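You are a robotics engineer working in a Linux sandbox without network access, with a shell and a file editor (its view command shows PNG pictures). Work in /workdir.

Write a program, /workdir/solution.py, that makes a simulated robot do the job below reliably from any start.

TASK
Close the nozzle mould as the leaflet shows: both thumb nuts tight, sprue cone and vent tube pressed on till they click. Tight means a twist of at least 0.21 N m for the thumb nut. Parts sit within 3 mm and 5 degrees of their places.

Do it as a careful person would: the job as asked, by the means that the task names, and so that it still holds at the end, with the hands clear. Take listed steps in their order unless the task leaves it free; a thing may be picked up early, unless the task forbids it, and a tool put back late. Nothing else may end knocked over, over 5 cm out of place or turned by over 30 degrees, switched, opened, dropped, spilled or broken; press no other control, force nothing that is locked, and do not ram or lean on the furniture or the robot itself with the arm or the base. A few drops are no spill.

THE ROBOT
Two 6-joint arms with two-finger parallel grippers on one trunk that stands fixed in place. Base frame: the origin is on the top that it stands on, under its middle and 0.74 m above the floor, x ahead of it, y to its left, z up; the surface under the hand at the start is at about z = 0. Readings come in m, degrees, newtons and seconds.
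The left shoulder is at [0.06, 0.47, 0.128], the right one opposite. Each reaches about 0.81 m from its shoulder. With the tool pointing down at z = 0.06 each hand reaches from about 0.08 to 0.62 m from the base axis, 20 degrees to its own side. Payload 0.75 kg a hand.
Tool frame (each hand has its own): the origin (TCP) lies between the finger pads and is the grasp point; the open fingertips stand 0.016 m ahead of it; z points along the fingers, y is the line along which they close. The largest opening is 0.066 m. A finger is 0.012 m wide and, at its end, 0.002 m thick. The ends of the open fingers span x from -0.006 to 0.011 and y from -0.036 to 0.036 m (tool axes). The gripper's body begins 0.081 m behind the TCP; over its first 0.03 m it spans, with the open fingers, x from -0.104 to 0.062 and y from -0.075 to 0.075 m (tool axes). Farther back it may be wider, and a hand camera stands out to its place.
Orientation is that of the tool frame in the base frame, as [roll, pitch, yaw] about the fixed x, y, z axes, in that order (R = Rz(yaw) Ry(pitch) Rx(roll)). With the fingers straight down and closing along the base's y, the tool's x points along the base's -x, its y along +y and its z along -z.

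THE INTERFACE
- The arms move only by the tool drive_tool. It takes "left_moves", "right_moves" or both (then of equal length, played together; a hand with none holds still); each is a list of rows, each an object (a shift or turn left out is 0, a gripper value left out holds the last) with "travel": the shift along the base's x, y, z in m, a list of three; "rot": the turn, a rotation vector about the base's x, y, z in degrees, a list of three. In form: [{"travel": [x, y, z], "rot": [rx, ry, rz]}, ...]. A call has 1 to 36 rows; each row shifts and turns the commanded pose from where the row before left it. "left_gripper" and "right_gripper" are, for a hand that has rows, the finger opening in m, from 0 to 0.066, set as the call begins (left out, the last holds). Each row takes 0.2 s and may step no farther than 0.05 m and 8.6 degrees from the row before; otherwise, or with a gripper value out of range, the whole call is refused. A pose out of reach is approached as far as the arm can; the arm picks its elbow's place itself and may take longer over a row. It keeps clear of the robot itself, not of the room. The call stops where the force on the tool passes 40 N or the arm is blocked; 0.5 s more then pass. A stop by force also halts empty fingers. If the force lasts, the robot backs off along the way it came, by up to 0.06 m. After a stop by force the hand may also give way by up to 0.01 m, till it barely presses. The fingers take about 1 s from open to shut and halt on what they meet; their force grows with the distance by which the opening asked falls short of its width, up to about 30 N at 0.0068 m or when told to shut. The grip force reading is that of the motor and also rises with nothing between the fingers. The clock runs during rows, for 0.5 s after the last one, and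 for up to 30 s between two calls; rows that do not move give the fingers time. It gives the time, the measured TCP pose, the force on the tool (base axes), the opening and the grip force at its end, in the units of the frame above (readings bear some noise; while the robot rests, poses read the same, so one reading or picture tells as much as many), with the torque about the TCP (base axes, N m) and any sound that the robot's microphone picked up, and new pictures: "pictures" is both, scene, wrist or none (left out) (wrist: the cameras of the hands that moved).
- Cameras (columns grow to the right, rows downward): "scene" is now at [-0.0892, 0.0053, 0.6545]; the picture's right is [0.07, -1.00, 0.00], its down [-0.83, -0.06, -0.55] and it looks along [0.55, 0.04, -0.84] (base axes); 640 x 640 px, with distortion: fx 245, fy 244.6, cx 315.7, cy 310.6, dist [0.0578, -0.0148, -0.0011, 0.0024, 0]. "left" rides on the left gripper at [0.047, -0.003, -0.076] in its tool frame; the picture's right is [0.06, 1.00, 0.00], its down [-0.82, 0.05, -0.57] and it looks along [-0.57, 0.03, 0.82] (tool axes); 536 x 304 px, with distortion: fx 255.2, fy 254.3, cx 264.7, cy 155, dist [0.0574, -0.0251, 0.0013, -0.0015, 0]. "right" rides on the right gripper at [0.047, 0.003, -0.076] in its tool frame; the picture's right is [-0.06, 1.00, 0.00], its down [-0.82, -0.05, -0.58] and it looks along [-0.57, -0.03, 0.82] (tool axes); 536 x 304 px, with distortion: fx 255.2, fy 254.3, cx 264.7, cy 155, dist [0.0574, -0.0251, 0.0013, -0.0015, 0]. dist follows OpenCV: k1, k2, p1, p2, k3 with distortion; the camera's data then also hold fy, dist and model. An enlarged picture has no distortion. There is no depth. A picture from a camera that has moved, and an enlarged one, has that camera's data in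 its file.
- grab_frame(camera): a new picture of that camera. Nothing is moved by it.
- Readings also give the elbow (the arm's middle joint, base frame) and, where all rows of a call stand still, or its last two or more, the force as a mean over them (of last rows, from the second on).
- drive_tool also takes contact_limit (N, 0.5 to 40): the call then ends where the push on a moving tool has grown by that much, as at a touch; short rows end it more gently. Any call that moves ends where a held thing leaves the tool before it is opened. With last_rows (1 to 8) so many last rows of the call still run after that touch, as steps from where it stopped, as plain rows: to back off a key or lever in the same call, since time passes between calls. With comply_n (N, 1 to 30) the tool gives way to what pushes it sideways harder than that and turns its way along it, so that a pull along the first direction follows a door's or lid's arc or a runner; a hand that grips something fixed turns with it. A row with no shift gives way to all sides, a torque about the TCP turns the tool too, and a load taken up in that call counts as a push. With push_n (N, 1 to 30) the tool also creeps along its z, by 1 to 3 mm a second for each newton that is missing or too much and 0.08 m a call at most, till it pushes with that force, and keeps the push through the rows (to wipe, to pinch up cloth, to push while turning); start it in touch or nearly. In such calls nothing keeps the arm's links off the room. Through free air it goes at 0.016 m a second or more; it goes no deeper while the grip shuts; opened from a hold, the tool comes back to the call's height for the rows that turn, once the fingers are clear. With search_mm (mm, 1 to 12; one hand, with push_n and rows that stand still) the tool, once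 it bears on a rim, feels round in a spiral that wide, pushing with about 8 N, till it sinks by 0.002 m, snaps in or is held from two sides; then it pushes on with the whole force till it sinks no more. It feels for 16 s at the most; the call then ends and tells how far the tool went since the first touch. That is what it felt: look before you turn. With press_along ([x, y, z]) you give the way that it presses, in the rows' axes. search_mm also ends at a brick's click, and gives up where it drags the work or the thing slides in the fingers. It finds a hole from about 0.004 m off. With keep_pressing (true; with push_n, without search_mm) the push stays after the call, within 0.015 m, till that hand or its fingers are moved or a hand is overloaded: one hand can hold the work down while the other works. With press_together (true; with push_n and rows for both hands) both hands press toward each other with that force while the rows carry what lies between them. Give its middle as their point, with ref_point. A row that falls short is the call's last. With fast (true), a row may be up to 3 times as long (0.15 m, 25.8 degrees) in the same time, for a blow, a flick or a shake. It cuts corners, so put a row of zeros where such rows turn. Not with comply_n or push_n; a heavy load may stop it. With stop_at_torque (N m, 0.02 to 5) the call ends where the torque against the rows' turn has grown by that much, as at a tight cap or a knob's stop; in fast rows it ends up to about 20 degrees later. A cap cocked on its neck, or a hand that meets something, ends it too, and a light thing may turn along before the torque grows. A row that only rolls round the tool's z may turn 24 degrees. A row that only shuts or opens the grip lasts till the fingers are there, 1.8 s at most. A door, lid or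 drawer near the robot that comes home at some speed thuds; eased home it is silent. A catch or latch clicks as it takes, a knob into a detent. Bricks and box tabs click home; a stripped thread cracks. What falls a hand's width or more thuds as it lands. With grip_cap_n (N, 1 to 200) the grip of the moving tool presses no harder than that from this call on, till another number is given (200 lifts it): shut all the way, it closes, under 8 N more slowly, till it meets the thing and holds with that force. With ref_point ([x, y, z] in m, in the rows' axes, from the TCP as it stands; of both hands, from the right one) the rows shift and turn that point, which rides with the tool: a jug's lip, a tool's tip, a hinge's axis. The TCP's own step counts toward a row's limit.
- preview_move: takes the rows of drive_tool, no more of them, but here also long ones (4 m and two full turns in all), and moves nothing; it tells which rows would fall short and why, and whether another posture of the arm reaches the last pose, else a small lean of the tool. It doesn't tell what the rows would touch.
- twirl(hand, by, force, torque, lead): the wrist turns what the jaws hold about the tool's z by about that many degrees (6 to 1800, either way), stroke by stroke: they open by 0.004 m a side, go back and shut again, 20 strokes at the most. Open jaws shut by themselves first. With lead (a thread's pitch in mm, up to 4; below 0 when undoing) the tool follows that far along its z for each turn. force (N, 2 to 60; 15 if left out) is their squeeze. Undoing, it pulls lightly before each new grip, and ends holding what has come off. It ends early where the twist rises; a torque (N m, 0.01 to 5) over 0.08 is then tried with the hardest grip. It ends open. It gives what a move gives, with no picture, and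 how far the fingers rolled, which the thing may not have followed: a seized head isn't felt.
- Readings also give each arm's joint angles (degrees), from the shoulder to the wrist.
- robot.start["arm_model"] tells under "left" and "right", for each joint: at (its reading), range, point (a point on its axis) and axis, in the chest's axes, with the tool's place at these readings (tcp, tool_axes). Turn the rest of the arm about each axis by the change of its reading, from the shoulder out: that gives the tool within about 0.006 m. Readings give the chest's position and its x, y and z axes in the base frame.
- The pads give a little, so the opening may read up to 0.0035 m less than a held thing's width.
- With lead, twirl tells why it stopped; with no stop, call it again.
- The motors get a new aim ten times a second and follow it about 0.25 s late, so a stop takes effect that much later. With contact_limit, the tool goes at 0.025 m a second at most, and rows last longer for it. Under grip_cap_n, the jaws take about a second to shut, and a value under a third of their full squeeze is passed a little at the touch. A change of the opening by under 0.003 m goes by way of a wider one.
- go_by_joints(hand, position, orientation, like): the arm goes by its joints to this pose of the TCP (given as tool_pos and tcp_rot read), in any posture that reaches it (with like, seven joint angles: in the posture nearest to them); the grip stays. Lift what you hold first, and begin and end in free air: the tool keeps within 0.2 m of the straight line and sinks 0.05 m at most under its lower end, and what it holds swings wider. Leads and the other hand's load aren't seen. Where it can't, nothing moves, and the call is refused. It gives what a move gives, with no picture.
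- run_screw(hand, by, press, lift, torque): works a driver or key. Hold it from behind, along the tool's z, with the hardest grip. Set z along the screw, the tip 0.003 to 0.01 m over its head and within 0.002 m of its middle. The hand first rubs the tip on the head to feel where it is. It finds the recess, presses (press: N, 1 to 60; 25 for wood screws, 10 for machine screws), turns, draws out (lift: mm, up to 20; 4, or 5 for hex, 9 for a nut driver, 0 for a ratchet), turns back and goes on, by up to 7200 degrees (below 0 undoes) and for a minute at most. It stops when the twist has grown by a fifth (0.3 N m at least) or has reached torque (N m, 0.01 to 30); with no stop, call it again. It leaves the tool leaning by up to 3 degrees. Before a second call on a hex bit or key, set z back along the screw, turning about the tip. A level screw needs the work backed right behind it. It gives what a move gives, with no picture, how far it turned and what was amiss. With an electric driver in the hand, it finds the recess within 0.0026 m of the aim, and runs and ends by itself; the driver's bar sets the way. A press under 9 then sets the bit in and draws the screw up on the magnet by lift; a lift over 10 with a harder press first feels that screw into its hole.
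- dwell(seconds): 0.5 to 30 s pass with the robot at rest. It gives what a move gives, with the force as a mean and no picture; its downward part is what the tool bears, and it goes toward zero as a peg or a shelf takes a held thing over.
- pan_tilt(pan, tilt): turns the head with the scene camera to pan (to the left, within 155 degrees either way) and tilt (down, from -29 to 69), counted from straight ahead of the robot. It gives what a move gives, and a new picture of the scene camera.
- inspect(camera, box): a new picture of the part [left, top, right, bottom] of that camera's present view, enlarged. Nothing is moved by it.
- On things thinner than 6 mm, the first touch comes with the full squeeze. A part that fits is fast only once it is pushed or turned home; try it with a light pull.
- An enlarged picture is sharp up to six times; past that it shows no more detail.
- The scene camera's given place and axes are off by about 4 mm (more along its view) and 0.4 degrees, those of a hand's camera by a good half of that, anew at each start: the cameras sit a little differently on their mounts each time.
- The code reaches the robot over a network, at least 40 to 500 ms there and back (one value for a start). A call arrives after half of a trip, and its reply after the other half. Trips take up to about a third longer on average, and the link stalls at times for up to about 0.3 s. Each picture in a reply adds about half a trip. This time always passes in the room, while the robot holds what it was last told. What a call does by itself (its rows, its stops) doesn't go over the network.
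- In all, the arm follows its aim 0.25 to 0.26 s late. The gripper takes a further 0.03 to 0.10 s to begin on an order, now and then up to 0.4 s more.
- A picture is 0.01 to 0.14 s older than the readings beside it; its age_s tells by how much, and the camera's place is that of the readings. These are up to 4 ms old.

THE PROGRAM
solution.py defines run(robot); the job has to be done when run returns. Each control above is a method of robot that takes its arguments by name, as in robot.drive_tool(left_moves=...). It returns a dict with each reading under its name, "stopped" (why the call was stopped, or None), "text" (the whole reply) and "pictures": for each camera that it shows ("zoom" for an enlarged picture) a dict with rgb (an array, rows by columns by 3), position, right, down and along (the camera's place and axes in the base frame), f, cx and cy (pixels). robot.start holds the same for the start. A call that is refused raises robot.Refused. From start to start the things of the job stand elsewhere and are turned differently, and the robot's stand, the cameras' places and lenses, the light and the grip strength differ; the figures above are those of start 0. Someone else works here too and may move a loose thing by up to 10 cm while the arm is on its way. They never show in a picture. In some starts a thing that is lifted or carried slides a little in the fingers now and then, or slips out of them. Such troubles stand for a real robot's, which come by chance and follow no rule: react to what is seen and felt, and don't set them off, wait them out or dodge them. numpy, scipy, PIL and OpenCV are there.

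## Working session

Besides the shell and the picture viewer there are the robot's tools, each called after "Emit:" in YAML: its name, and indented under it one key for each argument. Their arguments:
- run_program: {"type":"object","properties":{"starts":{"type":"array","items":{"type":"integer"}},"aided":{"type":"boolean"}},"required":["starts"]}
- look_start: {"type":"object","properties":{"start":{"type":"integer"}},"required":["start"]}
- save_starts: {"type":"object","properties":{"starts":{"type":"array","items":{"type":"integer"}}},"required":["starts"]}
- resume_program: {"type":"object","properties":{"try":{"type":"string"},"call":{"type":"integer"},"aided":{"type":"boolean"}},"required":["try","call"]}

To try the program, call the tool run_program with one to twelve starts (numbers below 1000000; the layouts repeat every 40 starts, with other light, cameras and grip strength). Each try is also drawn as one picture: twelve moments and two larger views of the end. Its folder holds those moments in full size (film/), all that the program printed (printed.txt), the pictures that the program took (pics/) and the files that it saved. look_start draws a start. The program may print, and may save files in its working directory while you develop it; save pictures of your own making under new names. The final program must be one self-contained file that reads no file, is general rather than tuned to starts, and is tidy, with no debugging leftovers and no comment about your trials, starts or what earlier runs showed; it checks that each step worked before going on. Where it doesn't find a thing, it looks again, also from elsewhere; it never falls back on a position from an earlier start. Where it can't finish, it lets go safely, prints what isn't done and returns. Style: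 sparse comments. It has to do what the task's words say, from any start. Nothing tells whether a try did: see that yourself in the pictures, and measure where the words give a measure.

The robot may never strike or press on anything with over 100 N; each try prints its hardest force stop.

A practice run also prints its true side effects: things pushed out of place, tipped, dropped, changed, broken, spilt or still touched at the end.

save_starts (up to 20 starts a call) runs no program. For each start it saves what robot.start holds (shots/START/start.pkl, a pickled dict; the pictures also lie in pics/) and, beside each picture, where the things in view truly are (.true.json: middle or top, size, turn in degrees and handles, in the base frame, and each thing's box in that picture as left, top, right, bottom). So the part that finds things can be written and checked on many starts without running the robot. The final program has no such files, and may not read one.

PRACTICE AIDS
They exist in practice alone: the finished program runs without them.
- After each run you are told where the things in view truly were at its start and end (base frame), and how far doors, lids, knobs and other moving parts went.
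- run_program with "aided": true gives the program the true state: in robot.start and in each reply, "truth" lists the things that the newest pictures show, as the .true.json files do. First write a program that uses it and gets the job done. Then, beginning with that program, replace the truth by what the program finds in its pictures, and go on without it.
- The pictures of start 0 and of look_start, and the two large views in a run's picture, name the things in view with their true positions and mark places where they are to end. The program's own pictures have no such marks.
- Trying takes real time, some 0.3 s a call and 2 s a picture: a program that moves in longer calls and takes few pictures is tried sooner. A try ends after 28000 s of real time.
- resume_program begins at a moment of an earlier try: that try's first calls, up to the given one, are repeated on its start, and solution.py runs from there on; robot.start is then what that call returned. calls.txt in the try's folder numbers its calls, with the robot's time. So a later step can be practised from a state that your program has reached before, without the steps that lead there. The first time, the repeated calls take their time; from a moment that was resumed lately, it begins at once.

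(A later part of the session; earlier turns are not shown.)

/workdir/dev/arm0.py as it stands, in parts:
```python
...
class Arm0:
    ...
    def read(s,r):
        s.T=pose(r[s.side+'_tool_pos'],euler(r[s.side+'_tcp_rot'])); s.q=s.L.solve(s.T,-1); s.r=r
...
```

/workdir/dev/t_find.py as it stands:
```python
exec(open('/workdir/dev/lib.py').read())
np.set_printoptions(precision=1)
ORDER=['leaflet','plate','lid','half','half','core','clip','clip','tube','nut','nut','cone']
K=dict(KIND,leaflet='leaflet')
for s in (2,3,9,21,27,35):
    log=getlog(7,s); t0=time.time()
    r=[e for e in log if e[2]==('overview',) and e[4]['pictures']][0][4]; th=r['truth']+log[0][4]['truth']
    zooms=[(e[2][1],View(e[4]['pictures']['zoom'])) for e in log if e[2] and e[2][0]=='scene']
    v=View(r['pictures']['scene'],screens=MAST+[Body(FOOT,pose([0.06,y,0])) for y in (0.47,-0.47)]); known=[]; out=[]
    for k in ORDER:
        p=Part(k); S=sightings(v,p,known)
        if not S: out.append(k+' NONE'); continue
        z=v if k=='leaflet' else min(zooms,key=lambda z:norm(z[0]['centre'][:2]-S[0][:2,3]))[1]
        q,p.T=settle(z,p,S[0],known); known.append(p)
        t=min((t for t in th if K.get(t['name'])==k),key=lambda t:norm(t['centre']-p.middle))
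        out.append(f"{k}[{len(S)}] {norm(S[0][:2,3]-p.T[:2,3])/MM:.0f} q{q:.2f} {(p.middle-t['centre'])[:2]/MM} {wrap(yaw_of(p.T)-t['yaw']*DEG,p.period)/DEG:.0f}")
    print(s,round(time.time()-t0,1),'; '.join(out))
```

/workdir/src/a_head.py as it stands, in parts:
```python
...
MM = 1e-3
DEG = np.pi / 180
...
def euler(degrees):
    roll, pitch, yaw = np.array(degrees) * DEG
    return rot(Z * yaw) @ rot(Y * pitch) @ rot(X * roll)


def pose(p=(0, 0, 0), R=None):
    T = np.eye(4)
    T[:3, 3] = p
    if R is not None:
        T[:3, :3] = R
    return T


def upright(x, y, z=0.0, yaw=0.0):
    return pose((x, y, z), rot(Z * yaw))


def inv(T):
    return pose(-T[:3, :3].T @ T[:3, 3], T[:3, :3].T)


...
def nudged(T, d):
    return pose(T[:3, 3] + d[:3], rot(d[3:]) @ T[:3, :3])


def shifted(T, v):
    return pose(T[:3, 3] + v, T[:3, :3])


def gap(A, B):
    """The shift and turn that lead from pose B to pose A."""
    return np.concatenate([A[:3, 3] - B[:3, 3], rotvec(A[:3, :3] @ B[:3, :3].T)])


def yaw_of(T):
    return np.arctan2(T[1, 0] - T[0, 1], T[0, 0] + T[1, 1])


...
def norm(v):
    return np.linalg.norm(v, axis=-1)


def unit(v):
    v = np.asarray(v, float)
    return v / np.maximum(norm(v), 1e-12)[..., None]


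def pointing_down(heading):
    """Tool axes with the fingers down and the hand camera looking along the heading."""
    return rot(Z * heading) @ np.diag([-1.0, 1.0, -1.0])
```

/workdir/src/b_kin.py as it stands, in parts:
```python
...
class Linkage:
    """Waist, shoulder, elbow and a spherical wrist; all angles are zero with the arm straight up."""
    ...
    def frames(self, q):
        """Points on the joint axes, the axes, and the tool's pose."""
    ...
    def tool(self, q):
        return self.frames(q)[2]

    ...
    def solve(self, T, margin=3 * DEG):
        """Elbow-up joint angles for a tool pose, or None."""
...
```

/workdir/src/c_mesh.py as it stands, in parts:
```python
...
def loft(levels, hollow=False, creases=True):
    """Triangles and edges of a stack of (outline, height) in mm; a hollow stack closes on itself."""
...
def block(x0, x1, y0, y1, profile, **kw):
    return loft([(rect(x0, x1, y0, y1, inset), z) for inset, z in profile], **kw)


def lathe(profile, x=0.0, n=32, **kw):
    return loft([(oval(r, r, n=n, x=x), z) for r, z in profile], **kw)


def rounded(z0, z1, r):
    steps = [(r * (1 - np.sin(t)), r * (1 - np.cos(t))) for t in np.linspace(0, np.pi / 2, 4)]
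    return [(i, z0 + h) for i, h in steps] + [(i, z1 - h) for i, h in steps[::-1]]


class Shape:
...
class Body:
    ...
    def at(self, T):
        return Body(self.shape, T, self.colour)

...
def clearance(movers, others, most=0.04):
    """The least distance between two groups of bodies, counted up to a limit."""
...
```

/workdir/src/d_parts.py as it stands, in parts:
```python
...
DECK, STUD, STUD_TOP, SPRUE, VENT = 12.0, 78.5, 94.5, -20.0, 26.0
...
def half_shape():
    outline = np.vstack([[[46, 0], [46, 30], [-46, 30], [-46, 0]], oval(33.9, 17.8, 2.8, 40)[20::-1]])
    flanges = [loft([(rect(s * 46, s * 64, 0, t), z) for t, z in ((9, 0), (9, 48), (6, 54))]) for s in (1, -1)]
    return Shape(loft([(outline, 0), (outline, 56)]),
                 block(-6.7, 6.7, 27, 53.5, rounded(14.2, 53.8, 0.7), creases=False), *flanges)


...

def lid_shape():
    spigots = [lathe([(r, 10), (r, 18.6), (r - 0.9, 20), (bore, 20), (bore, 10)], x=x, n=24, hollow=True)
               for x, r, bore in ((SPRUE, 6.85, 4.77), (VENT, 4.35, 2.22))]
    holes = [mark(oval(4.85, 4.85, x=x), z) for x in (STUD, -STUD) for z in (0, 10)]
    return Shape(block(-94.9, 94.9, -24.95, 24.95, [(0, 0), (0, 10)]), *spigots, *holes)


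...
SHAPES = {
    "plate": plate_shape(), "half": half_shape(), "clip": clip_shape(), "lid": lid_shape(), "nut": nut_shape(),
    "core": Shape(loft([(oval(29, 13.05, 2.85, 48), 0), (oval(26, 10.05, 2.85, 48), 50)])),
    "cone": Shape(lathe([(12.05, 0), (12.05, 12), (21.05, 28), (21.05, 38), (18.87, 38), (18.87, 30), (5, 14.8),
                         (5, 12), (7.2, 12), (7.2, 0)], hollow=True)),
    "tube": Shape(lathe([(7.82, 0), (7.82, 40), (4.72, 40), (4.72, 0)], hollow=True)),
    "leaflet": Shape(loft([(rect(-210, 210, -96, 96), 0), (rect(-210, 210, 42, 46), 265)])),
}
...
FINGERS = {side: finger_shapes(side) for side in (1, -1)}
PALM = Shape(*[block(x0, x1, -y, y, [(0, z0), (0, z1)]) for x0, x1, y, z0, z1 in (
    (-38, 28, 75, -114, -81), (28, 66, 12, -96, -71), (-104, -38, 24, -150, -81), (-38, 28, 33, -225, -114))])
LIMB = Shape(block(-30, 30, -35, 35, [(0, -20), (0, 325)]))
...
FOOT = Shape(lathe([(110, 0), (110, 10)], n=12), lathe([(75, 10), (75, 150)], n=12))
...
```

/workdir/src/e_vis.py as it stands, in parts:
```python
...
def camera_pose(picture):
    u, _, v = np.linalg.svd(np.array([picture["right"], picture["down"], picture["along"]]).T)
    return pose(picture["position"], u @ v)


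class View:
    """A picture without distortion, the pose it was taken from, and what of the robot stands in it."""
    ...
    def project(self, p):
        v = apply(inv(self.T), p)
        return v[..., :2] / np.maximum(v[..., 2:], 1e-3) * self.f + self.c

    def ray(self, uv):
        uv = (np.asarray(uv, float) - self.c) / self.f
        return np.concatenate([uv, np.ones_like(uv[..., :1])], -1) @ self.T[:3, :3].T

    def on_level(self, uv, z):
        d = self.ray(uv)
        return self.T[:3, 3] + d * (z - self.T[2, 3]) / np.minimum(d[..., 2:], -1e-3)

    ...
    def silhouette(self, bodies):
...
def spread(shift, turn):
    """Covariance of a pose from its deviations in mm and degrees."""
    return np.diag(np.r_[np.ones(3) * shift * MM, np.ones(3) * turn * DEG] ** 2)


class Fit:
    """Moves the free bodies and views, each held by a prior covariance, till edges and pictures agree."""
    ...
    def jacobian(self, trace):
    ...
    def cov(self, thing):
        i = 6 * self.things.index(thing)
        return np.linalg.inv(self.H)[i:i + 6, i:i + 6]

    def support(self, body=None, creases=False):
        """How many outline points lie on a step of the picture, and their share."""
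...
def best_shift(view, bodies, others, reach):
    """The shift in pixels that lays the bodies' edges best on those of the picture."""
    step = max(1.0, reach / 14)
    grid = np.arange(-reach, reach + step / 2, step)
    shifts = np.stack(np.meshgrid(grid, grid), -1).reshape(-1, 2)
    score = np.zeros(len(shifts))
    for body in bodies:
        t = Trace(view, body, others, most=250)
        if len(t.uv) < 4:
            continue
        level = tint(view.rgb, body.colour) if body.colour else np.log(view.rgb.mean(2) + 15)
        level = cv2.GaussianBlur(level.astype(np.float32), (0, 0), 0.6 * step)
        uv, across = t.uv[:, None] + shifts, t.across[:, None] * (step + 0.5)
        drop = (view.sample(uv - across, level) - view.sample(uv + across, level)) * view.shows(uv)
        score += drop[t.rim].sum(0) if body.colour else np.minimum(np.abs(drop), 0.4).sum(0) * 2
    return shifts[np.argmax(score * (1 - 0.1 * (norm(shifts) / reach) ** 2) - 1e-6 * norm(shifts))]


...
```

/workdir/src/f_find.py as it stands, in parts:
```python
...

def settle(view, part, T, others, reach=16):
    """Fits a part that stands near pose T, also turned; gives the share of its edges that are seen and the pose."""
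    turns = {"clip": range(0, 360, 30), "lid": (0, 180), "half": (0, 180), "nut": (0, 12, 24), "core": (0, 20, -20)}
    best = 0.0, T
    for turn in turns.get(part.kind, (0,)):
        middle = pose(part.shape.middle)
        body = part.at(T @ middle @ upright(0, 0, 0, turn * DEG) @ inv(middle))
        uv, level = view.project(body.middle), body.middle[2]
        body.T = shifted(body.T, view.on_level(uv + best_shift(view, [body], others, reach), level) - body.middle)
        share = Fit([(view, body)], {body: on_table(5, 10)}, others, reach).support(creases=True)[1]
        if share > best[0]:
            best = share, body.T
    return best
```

View /tmp/m.png

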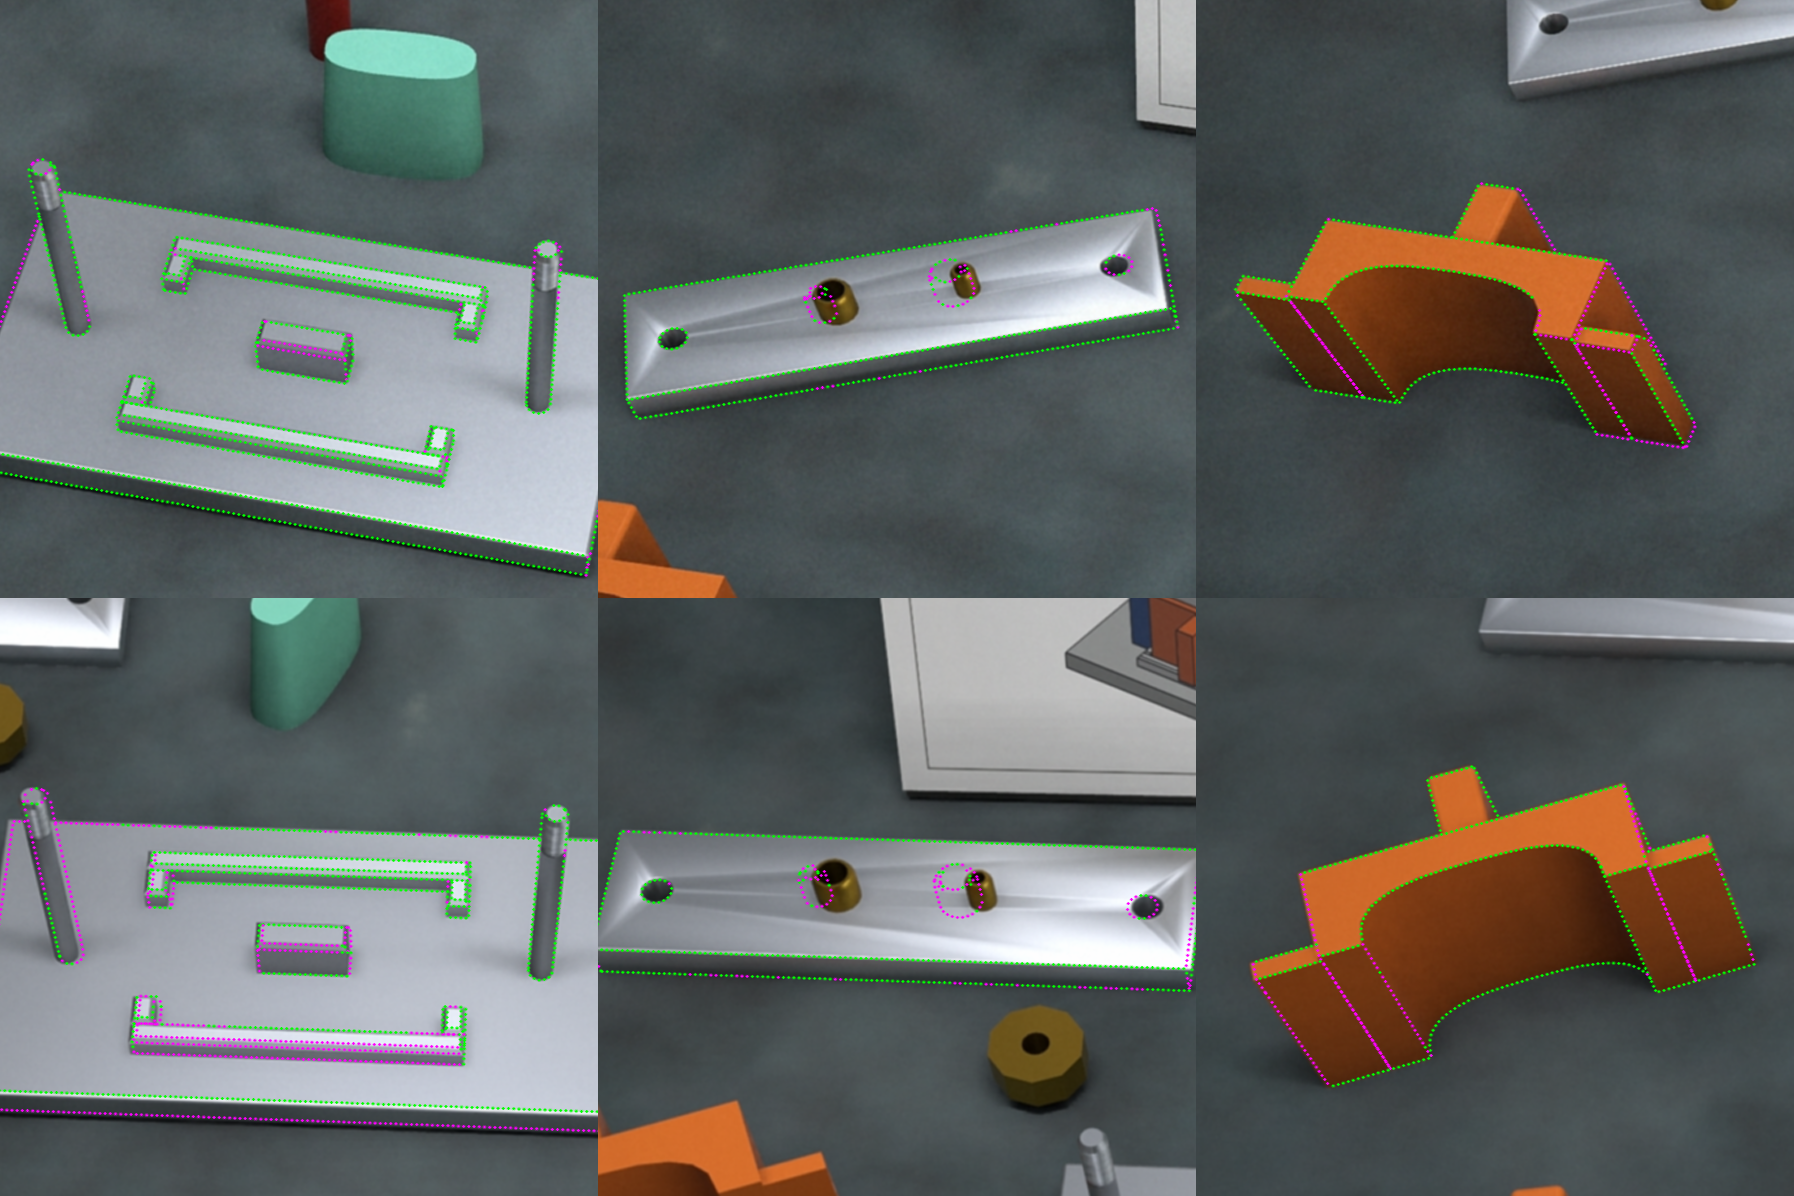

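```bash
cd /workdir && python3 - <<'E'
s=open('src/d_parts.py').read()
s=s.replace('''    return Shape(loft([(outline, 0), (outline, 56)]),
                 block(-6.7, 6.7, 27, 53.5, rounded(14.2, 53.8, 0.7), creases=False), *flanges)
''','''    shape = Shape(loft([(outline, 0), (outline, 56)]),
                  block(-6.7, 6.7, 27, 53.5, rounded(14.2, 53.8, 0.7), creases=False), *flanges)
    seams = (norm(np.abs(shape.ends[..., :2]) - [46 * MM, 0]) < 1e-6).all(1)
    shape.normals[seams] = 0
    return shape
''')
s=s.replace('''def lid_shape():
    spigots = [lathe([(r, 10), (r, 18.6), (r - 0.9, 20), (bore, 20), (bore, 10)], x=x, n=24, hollow=True)
               for x, r, bore in ((SPRUE, 6.85, 4.77), (VENT, 4.35, 2.22))]
''','''def spigots():
    return [lathe([(r, 10), (r, 18.6), (r - 0.9, 20), (bore, 20), (bore, 10)], x=x, n=24, hollow=True)
            for x, r, bore in ((SPRUE, 6.85, 4.77), (VENT, 4.35, 2.22))]


def lid_shape():
''').replace('*spigots, *holes','*spigots(), *holes')
s=s.replace('''    "leaflet": Shape''','''    "spigots": Shape(*spigots()),
    "leaflet": Shape''')
open('src/d_parts.py','w').write(s)

s=open('src/e_vis.py').read()
s=s.replace('''"""The shift in pixels that lays the bodies' edges best on those of the picture."""''','''"""The shift in pixels that lays the bodies' edges best on those of the picture, and its score."""''')
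i=s.index('    return shifts[np.argmax')
s=s[:i]+'''    best = np.argmax(score * (1 - 0.1 * (norm(shifts) / reach) ** 2) - 1e-6 * norm(shifts))
    return shifts[best], score[best]


def aim_view(view, bodies, others, reach, rolls=(0,)):
    """Turns a view whose direction is doubtful towards the bodies' edges."""
    def aimed(T, reach):
        view.T = T
        uv = np.clip(view.project(bodies[0].middle), 0, view.size)
        shift, score = best_shift(view, bodies, others, reach)
        return nudged(T, np.r_[0, 0, 0, np.cross(unit(view.ray(uv + shift)), unit(view.ray(uv)))]), score

    starts = [nudged(view.T, np.r_[0, 0, 0, 0, 0, roll * DEG]) for roll in rolls]
    view.T = max((aimed(aimed(T, reach)[0], reach / 2) for T in starts), key=lambda s: s[1])[0]
'''
open('src/e_vis.py','w').write(s)

s=open('src/f_find.py').read()
i=s.index('def settle')
s=s[:i]+'''def turned(body, degrees):
    middle = pose(body.shape.middle)
    return body.at(body.T @ middle @ upright(0, 0, 0, degrees * DEG) @ inv(middle))


def brass_share(view, lid):
    rgb = view.rgb[view.silhouette([Body(SHAPES["spigots"], lid.T)]) > 0]
    return np.sum(rgb[:, 0] > 1.5 * rgb[:, 2]) / max(len(rgb), 1)


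def settle(view, part, T, others, reach=16):
    """Fits a part that stands near pose T, also turned; gives the share of its edges that are seen and the pose."""
    turns = {"clip": range(0, 360, 30), "half": (0, 180), "nut": (0, 12, 24), "core": (0, 20, -20)}
    tries = []
    for turn in turns.get(part.kind, (0,)):
        body = turned(part.at(T), turn)
        uv = view.project(body.middle) + best_shift(view, [body], others, reach)[0]
        body.T = shifted(body.T, view.on_level(uv, body.middle[2]) - body.middle)
        count, share = Fit([(view, body)], {body: spread(4, [0.3, 0.3, 10])}, others, reach).support(creases=True)
        tries.append((share * min(count / 20, 1), body))
    share, body = max(tries, key=lambda s: s[0])
    if part.kind == "lid":
        body = max(body, turned(body, 180), key=lambda b: brass_share(view, b))
        share *= brass_share(view, body) > 0.4
    middle = view.on_level(view.project(body.middle), part.shape.middle[2])
    return share, upright(*middle, yaw_of(body.T)) @ pose(-part.shape.middle)
'''
open('src/f_find.py','w').write(s)
E
cat > src/g_arm.py <<'E'


# ---------------------------------------------------------------- an arm

class Trouble(Exception):
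    pass


SAG = np.array([0, 2.0, 1.5, 4, 8, 0]) * DEG  # of a joint, for each metre of lever
DRAG = np.array([0.15, 0.5, 0.25, 0.05, 0.12, 0.15]) * DEG
WANDER = spread(1.2, 0.35)
PLAY = spread(0.3, 0.1)
OPEN = 0.066


class Arm:
    """Drives one arm to true poses, learning from its pictures how these differ from the readings."""

    def __init__(self, robot, side):
        self.robot, self.side = robot, side
        self.link = Linkage(robot.start["arm_model"][side], np.array(robot.start["chest position"]))
        # joint offsets, flex of four joints, shift of the foot, and a remainder that holds only nearby
        self.error = np.zeros(19)
        self.cov = np.diag(np.r_[np.array([1.2, 1.2, 1.5, 2, 2, 3, 1, 1, 3, 3]) * DEG, [3 * MM] * 3, np.zeros(6)] ** 2)
        self.cov[13:, 13:] = WANDER
        self.q = self.order = self.load = self.hold = None
        self.bias = np.zeros(6)
        self.tuned = False
        self.take(robot.start)
        self.aim = self.T
        picture = robot.start["pictures"][side]
        view = View(picture, inv(self.link.tool(self.q)) @ camera_pose(picture))
        fingers = self.fingers(np.eye(4), self.width)
        Fit([(view, tip) for tip in fingers[::2]], {view: spread(1.5, 0.15)}, fingers, reach=16)
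        self.mount = view.T
        self.foot = Body(FOOT, pose(self.link.shoulder * [1, 1, 0]))
        out = np.sign(self.link.shoulder[1])
        self.home = pose(self.link.shoulder + [0.23, out * 0.13, 0.12], pointing_down(0))

    def take(self, reply):
        self.reply = reply
        self.picture = reply.get("pictures", {}).get(self.side)
        self.width = reply[self.side + "_gripper_width"]
        q = self.link.solve(pose(reply[self.side + "_tool_pos"], euler(reply[self.side + "_tcp_rot"])), -1)
        joints = self.link.zero + self.link.sign * np.array(reply[self.side + "_joint angles"])[[0, 1, 3, 4, 5, 6]] * DEG
        if q is None or np.abs(q - joints).max() > DEG:
            q = joints
        if self.q is not None:
            keep = np.r_[np.ones(13), np.full(6, np.exp(-norm(q - self.q) / (60 * DEG)))]
            self.error *= keep
            self.cov *= np.outer(keep, keep)
            self.cov[13:, 13:] += (1 - keep[-1] ** 2) * WANDER + PLAY
        self.q = q

    def offsets(self, q):
        return self.error[:6] + np.r_[0, self.error[6:10], 0] * self.link.jacobian(q)[2]

    def true(self, q):
        return nudged(shifted(self.link.tool(q + self.offsets(q)), self.error[10:13]), self.error[13:])

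    @property
    def T(self):
        return self.true(self.q)

    def joints(self, T, margin=4 * DEG):
        """The readings at which the tool truly has this pose, or None."""
        q = self.link.solve(shifted(nudged(T, -self.error[13:]), -self.error[10:13]), -1)
        if q is None:
            return None
        q = q - self.offsets(q - self.offsets(q))
        low, high = self.link.limits.T
        return q if np.all((q > low + margin) & (q < high - margin)) and q[2] > 8 * DEG + 1.5 * margin else None

    def doubt(self, point):
        """How the pose of a point on the hand depends on the errors, and its covariance."""
        J = self.link.jacobian(self.q)
        J = np.c_[J, (J * J[2])[:, 1:5], np.eye(6)[:, :3], np.eye(6)]
        J[:3] += np.cross(J[3:].T, point - self.T[:3, 3]).T
        return J, J @ self.cov @ J.T

    def learn(self, expected, seen, cov):
        J, S = self.doubt(expected[:3, 3])
        gain = self.cov @ J.T @ np.linalg.inv(S)
        self.error += gain @ gap(seen, expected)
        self.cov -= gain @ (S - cov) @ gain.T * 0.97
        self.cov = (self.cov + self.cov.T) / 2

    @staticmethod
    def fingers(T, width):
        return [Body(shape, T @ pose(Y * side * width / 2)) for side in FINGERS for shape in FINGERS[side]]

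    def frame(self, q):
        points, axes, _ = self.link.frames(q + self.error[:6])
        along = unit(points[2:4] - points[1:3])
        return [Body(LIMB, pose(p, np.c_[np.cross(axes[1], z), axes[1], z])) for p, z in zip(points[1:3], along)] + [
            Body(PALM, self.true(q))]

    def bodies(self, q=None):
        frame = self.frame(self.q if q is None else q)
        T = frame[-1].T
        return frame + self.fingers(T, self.width) + ([self.load.at(T @ self.hold)] if self.load else [])

    def view(self):
        if self.picture is None:
            self.picture = self.robot.grab_frame(camera=self.side)["pictures"][self.side]
        return View(self.picture, self.T @ self.mount, self.fingers(self.T, self.width - 0.6 * MM))

    def sync(self):
        """Makes the commanded pose known again; needs free air."""
        place, turn = (self.reply[self.side + key] for key in ("_tool_pos", "_tcp_rot"))
        order = pose(place + Z * 0.006, euler(turn))
        try:
            self.take(self.robot.go_by_joints(hand=self.side, position=order[:3, 3].tolist(), orientation=list(turn),
                                              like=list(self.reply[self.side + "_joint angles"])))
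            self.order, self.adrift, self.bias = order, False, np.zeros(6)
        except self.robot.Refused:
            self.order = order if self.order is None else self.order

    def send(self, orders, picture=False, **options):
        rows = []
        for order in orders:
            step = gap(order, self.order)
            n = int(max(norm(step[:3]) / 0.048, norm(step[3:]) / (8.4 * DEG))) + 1
            rows += [{"travel": (step[:3] / n).round(7).tolist(), "rot": (step[3:] / n / DEG).round(5).tolist()}] * n
            self.order = order
        for first in range(0, len(rows), 36):
            if picture and first + 36 >= len(rows):
                options["pictures"] = "wrist"
            self.take(self.robot.drive_tool(**{self.side + "_moves": rows[first:first + 36]}, **options))
            if self.reply["stopped"] or "out of reach" in self.reply["text"]:
                self.order, self.aim, self.adrift = self.link.tool(self.q), self.T, True
                return False
        return True

    def drive(self, path, free=True, picture=False):
        """Follows true poses; in free air a stop is trouble, and the arm's lag is learnt."""
        orders, last, way = [], self.q, np.zeros(6)
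        for T in path:
            q = self.joints(T, 2 * DEG)
            if q is None:
                raise Trouble(f"a pose is out of the {self.side} arm's reach")
            way = np.clip(way + (q - last) / (0.4 * DEG), -1, 1)
            orders.append(self.link.tool(q + SAG * self.link.jacobian(q)[2] + DRAG * way + self.bias))
            last = q
        self.aim = path[-1]
        done = self.send(orders + orders[-1:] * 2, picture)
        if free and not done:
            raise Trouble(f"the {self.side} arm was stopped on its way: {self.reply['stopped'] or 'out of reach'}")
        if free:
            self.bias += np.clip(0.35 * (last - self.q), -DEG, DEG)
        return done

    def line(self, goal, start=None, step=0.015):
        start = self.aim if start is None else start
        d = gap(goal, start)
        n = int(max(norm(d[:3]) / step, norm(d[3:]) / (6 * DEG))) + 1
        return [nudged(start, d * (i + 1) / n) for i in range(n)]

    def move(self, goal, step=0.015, **options):
        return self.drive(self.line(goal, step=step), **options)

    def grip(self, width, picture=False):
        rows = 4 + int(abs(width - self.width) / 0.015)
        self.send([self.order] * rows, picture, **{self.side + "_gripper": float(np.clip(width, 0, OPEN))})

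    def raised(self, T, height):
        T = shifted(T, Z * max(height - T[2, 3], 0))
        inward = unit((self.link.shoulder - T[:3, 3]) * [1, 1, 0]) * 0.004
        for _ in range(60):
            if self.joints(T, 6 * DEG) is not None:
                return T
            T = shifted(T, inward)
        return None

    def route(self, goal, others):
        best = -1.0, None
        for height in max(self.aim[2, 3], goal[2, 3]) + np.arange(0, 0.16, 0.025):
            a, b = self.raised(self.aim, height), self.raised(goal, height)
            if a is None or b is None:
                continue
            qa, qb = self.joints(a), self.joints(b)
            n = int(max(np.abs(qa - qb)[:3].max() / (4 * DEG), np.abs(qa - qb)[[0, 5]].sum() / (8 * DEG))) + 1
            for tuck in (0, 0.06, 0.12):
                path = []
                for share in np.linspace(0, 1, n + 1):
                    T = self.true(qa + (qb - qa) * share)
                    inward = unit((self.link.shoulder - T[:3, 3]) * [1, 1, 0])
                    path.append(shifted(T, inward * tuck * np.sin(share * np.pi)))
                angles = [self.joints(T) for T in path]
                if any(q is None for q in angles):
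                    continue
                room = min(clearance(self.bodies(q), others) for q in angles)
                if room > best[0] + 0.002:
                    best = room, self.line(a, step=0.03) + path + [b] + self.line(goal, b, step=0.025)
                if room > 0.022:
                    return best[1]
        if best[0] < 0.006:
            raise Trouble(f"the {self.side} arm has no free way")
        return best[1]

    def travel(self, goal, others, picture=False):
        self.drive(self.route(goal, others), picture=picture)
E
python3 dev/t_find.py
```

```text
2 6.9 leaflet[2] 3 q0.98 [11.8 -5.6] -1; plate[3] 1 q0.80 [ 6.8 -2.9] -0; lid[5] 3 q0.86 [ 7.5 -4.5] -0; half[2] 3 q0.97 [ 8.5 -3.6] -1; half[1] 3 q0.95 [ 7.1 -2.8] -1; core[1] 1 q0.98 [ 4.5 -2.4] -1; clip[2] 1 q0.89 [ 7.4 -3.7] -1; clip[1] 1 q0.95 [ 4.2 -4.1] -1; tube[1] 3 q1.00 [ 4.9 -4.7] -0; nut[2] 3 q0.89 [ 4.6 -2.9] 18; nut[1] 2 q0.88 [ 5.1 -1.6] 18; cone[4] 2 q0.93 [ 4.1 -1.6] -0
3 5.8 leaflet[2] 5 q1.00 [5.3 0.4] -0; plate[3] 5 q0.86 [-0.   0.5] -0; lid[3] 5 q0.85 [-0.9  0.2] 0; half[2] 2 q0.98 [-1.7  0.8] 0; half[1] 2 q0.98 [-0.5  0.6] 0; core[1] 1 q0.98 [-2.3  0. ] -0; clip[3] 1 q1.00 [-0.4  0.8] -1; clip[2] 1 q0.94 [-1.2  0.8] 0; tube[1] 2 q1.00 [-1.9 -0. ] 0; nut[2] 1 q0.89 [-2.3  0.8] -18; nut[1] 1 q0.95 [-2.  -0.1] 17; cone[4] 2 q0.93 [-1.6  0.7] -0
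9 5.1 leaflet[2] 4 q0.96 [ 0. -1.] 1; plate[3] 3 q0.92 [-1.1 -2.5] 0; lid[3] 2 q0.88 [-5.5 -4.3] 1; half[2] 0 q0.98 [-4.2 -5.8] -0; half[1] 1 q0.95 [-1.6 -3.8] -0; core[1] 2 q0.97 [-3.4 -2.3] 1; clip[2] 3 q0.95 [ 0.3 -1. ] 0; clip[1] 2 q0.97 [-1.1 -1.4] 1; tube[1] 11 q0.99 [-4. -3.] 0; nut[2] 2 q0.93 [-0.2 -2. ] 18; nut[1] 1 q0.94 [-2.3 -1.5] -18; cone[5] 3 q0.93 [-0.7 -1.2] 0
21 4.9 leaflet[2] 5 q1.00 [3.7 7.4] 0; plate[3] 4 q0.86 [-2.6  4.9] 0; lid[3] 4 q0.97 [-3.2  5.8] 1; half[2] 2 q0.98 [-4.9  5.3] 0; half[1] 1 q0.97 [-4.3  7.7] 0; core[1] 1 q0.98 [-3.   4.5] 0; clip[2] 1 q0.98 [-2.7  5.2] 0; clip[1] 3 q0.89 [-2.9  4.3] -0; tube[1] 3 q1.00 [-3.1  3.9] 0; nut[2] 2 q0.94 [-3.   3.9] 17; nut[1] 1 q0.95 [-2.   2.8] 18; cone[4] 1 q0.91 [-3.4  3.7] 0
27 4.2 leaflet[2] 7 q1.00 [12.6 -2.8] 0; plate[3] 5 q0.84 [ 4.7 -3.8] -0; lid[4] 4 q0.87 [ 3.1 -3.3] 0; half[2] 2 q0.92 [ 2.3 -3.5] -0; half[1] 3 q0.97 [ 2.5 -3.4] 0; core[1] 1 q0.97 [ 4.2 -5.8] -0; clip[3] 1 q0.99 [ 4.7 -7.2] -0; clip[2] 1 q0.93 [ 4.4 -3.9] 0; tube[1] 3 q0.99 [ 3.7 -5.2] 0; nut[2] 1 q0.94 [ 4.4 -4.5] -18; nut[1] 1 q0.91 [ 5.3 -5.2] -18; cone[4] 2 q0.92 [ 2.7 -5.1] 0
35 5.3 leaflet[2] 5 q0.99 [16.6  2.1] -0; plate[3] 5 q0.85 [5.8 2.5] 0; lid[3] 2 q0.87 [6.4 4.2] 0; half[2] 1 q0.98 [4.6 4.4] 0; half[1] 2 q0.98 [3.5 3.8] 1; core[1] 3 q0.99 [6.5 2.9] 0; clip[2] 3 q0.95 [6.8 1.2] 0; clip[1] 0 q0.99 [3.2 0.7] 0; tube[1] 2 q1.00 [4.1 1. ] -0; nut[2] 3 q0.92 [6.  3.4] -17; nut[1] 2 q0.93 [4.5 1.6] 17; cone[4] 3 q0.92 [2.5 1.1] 0
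```

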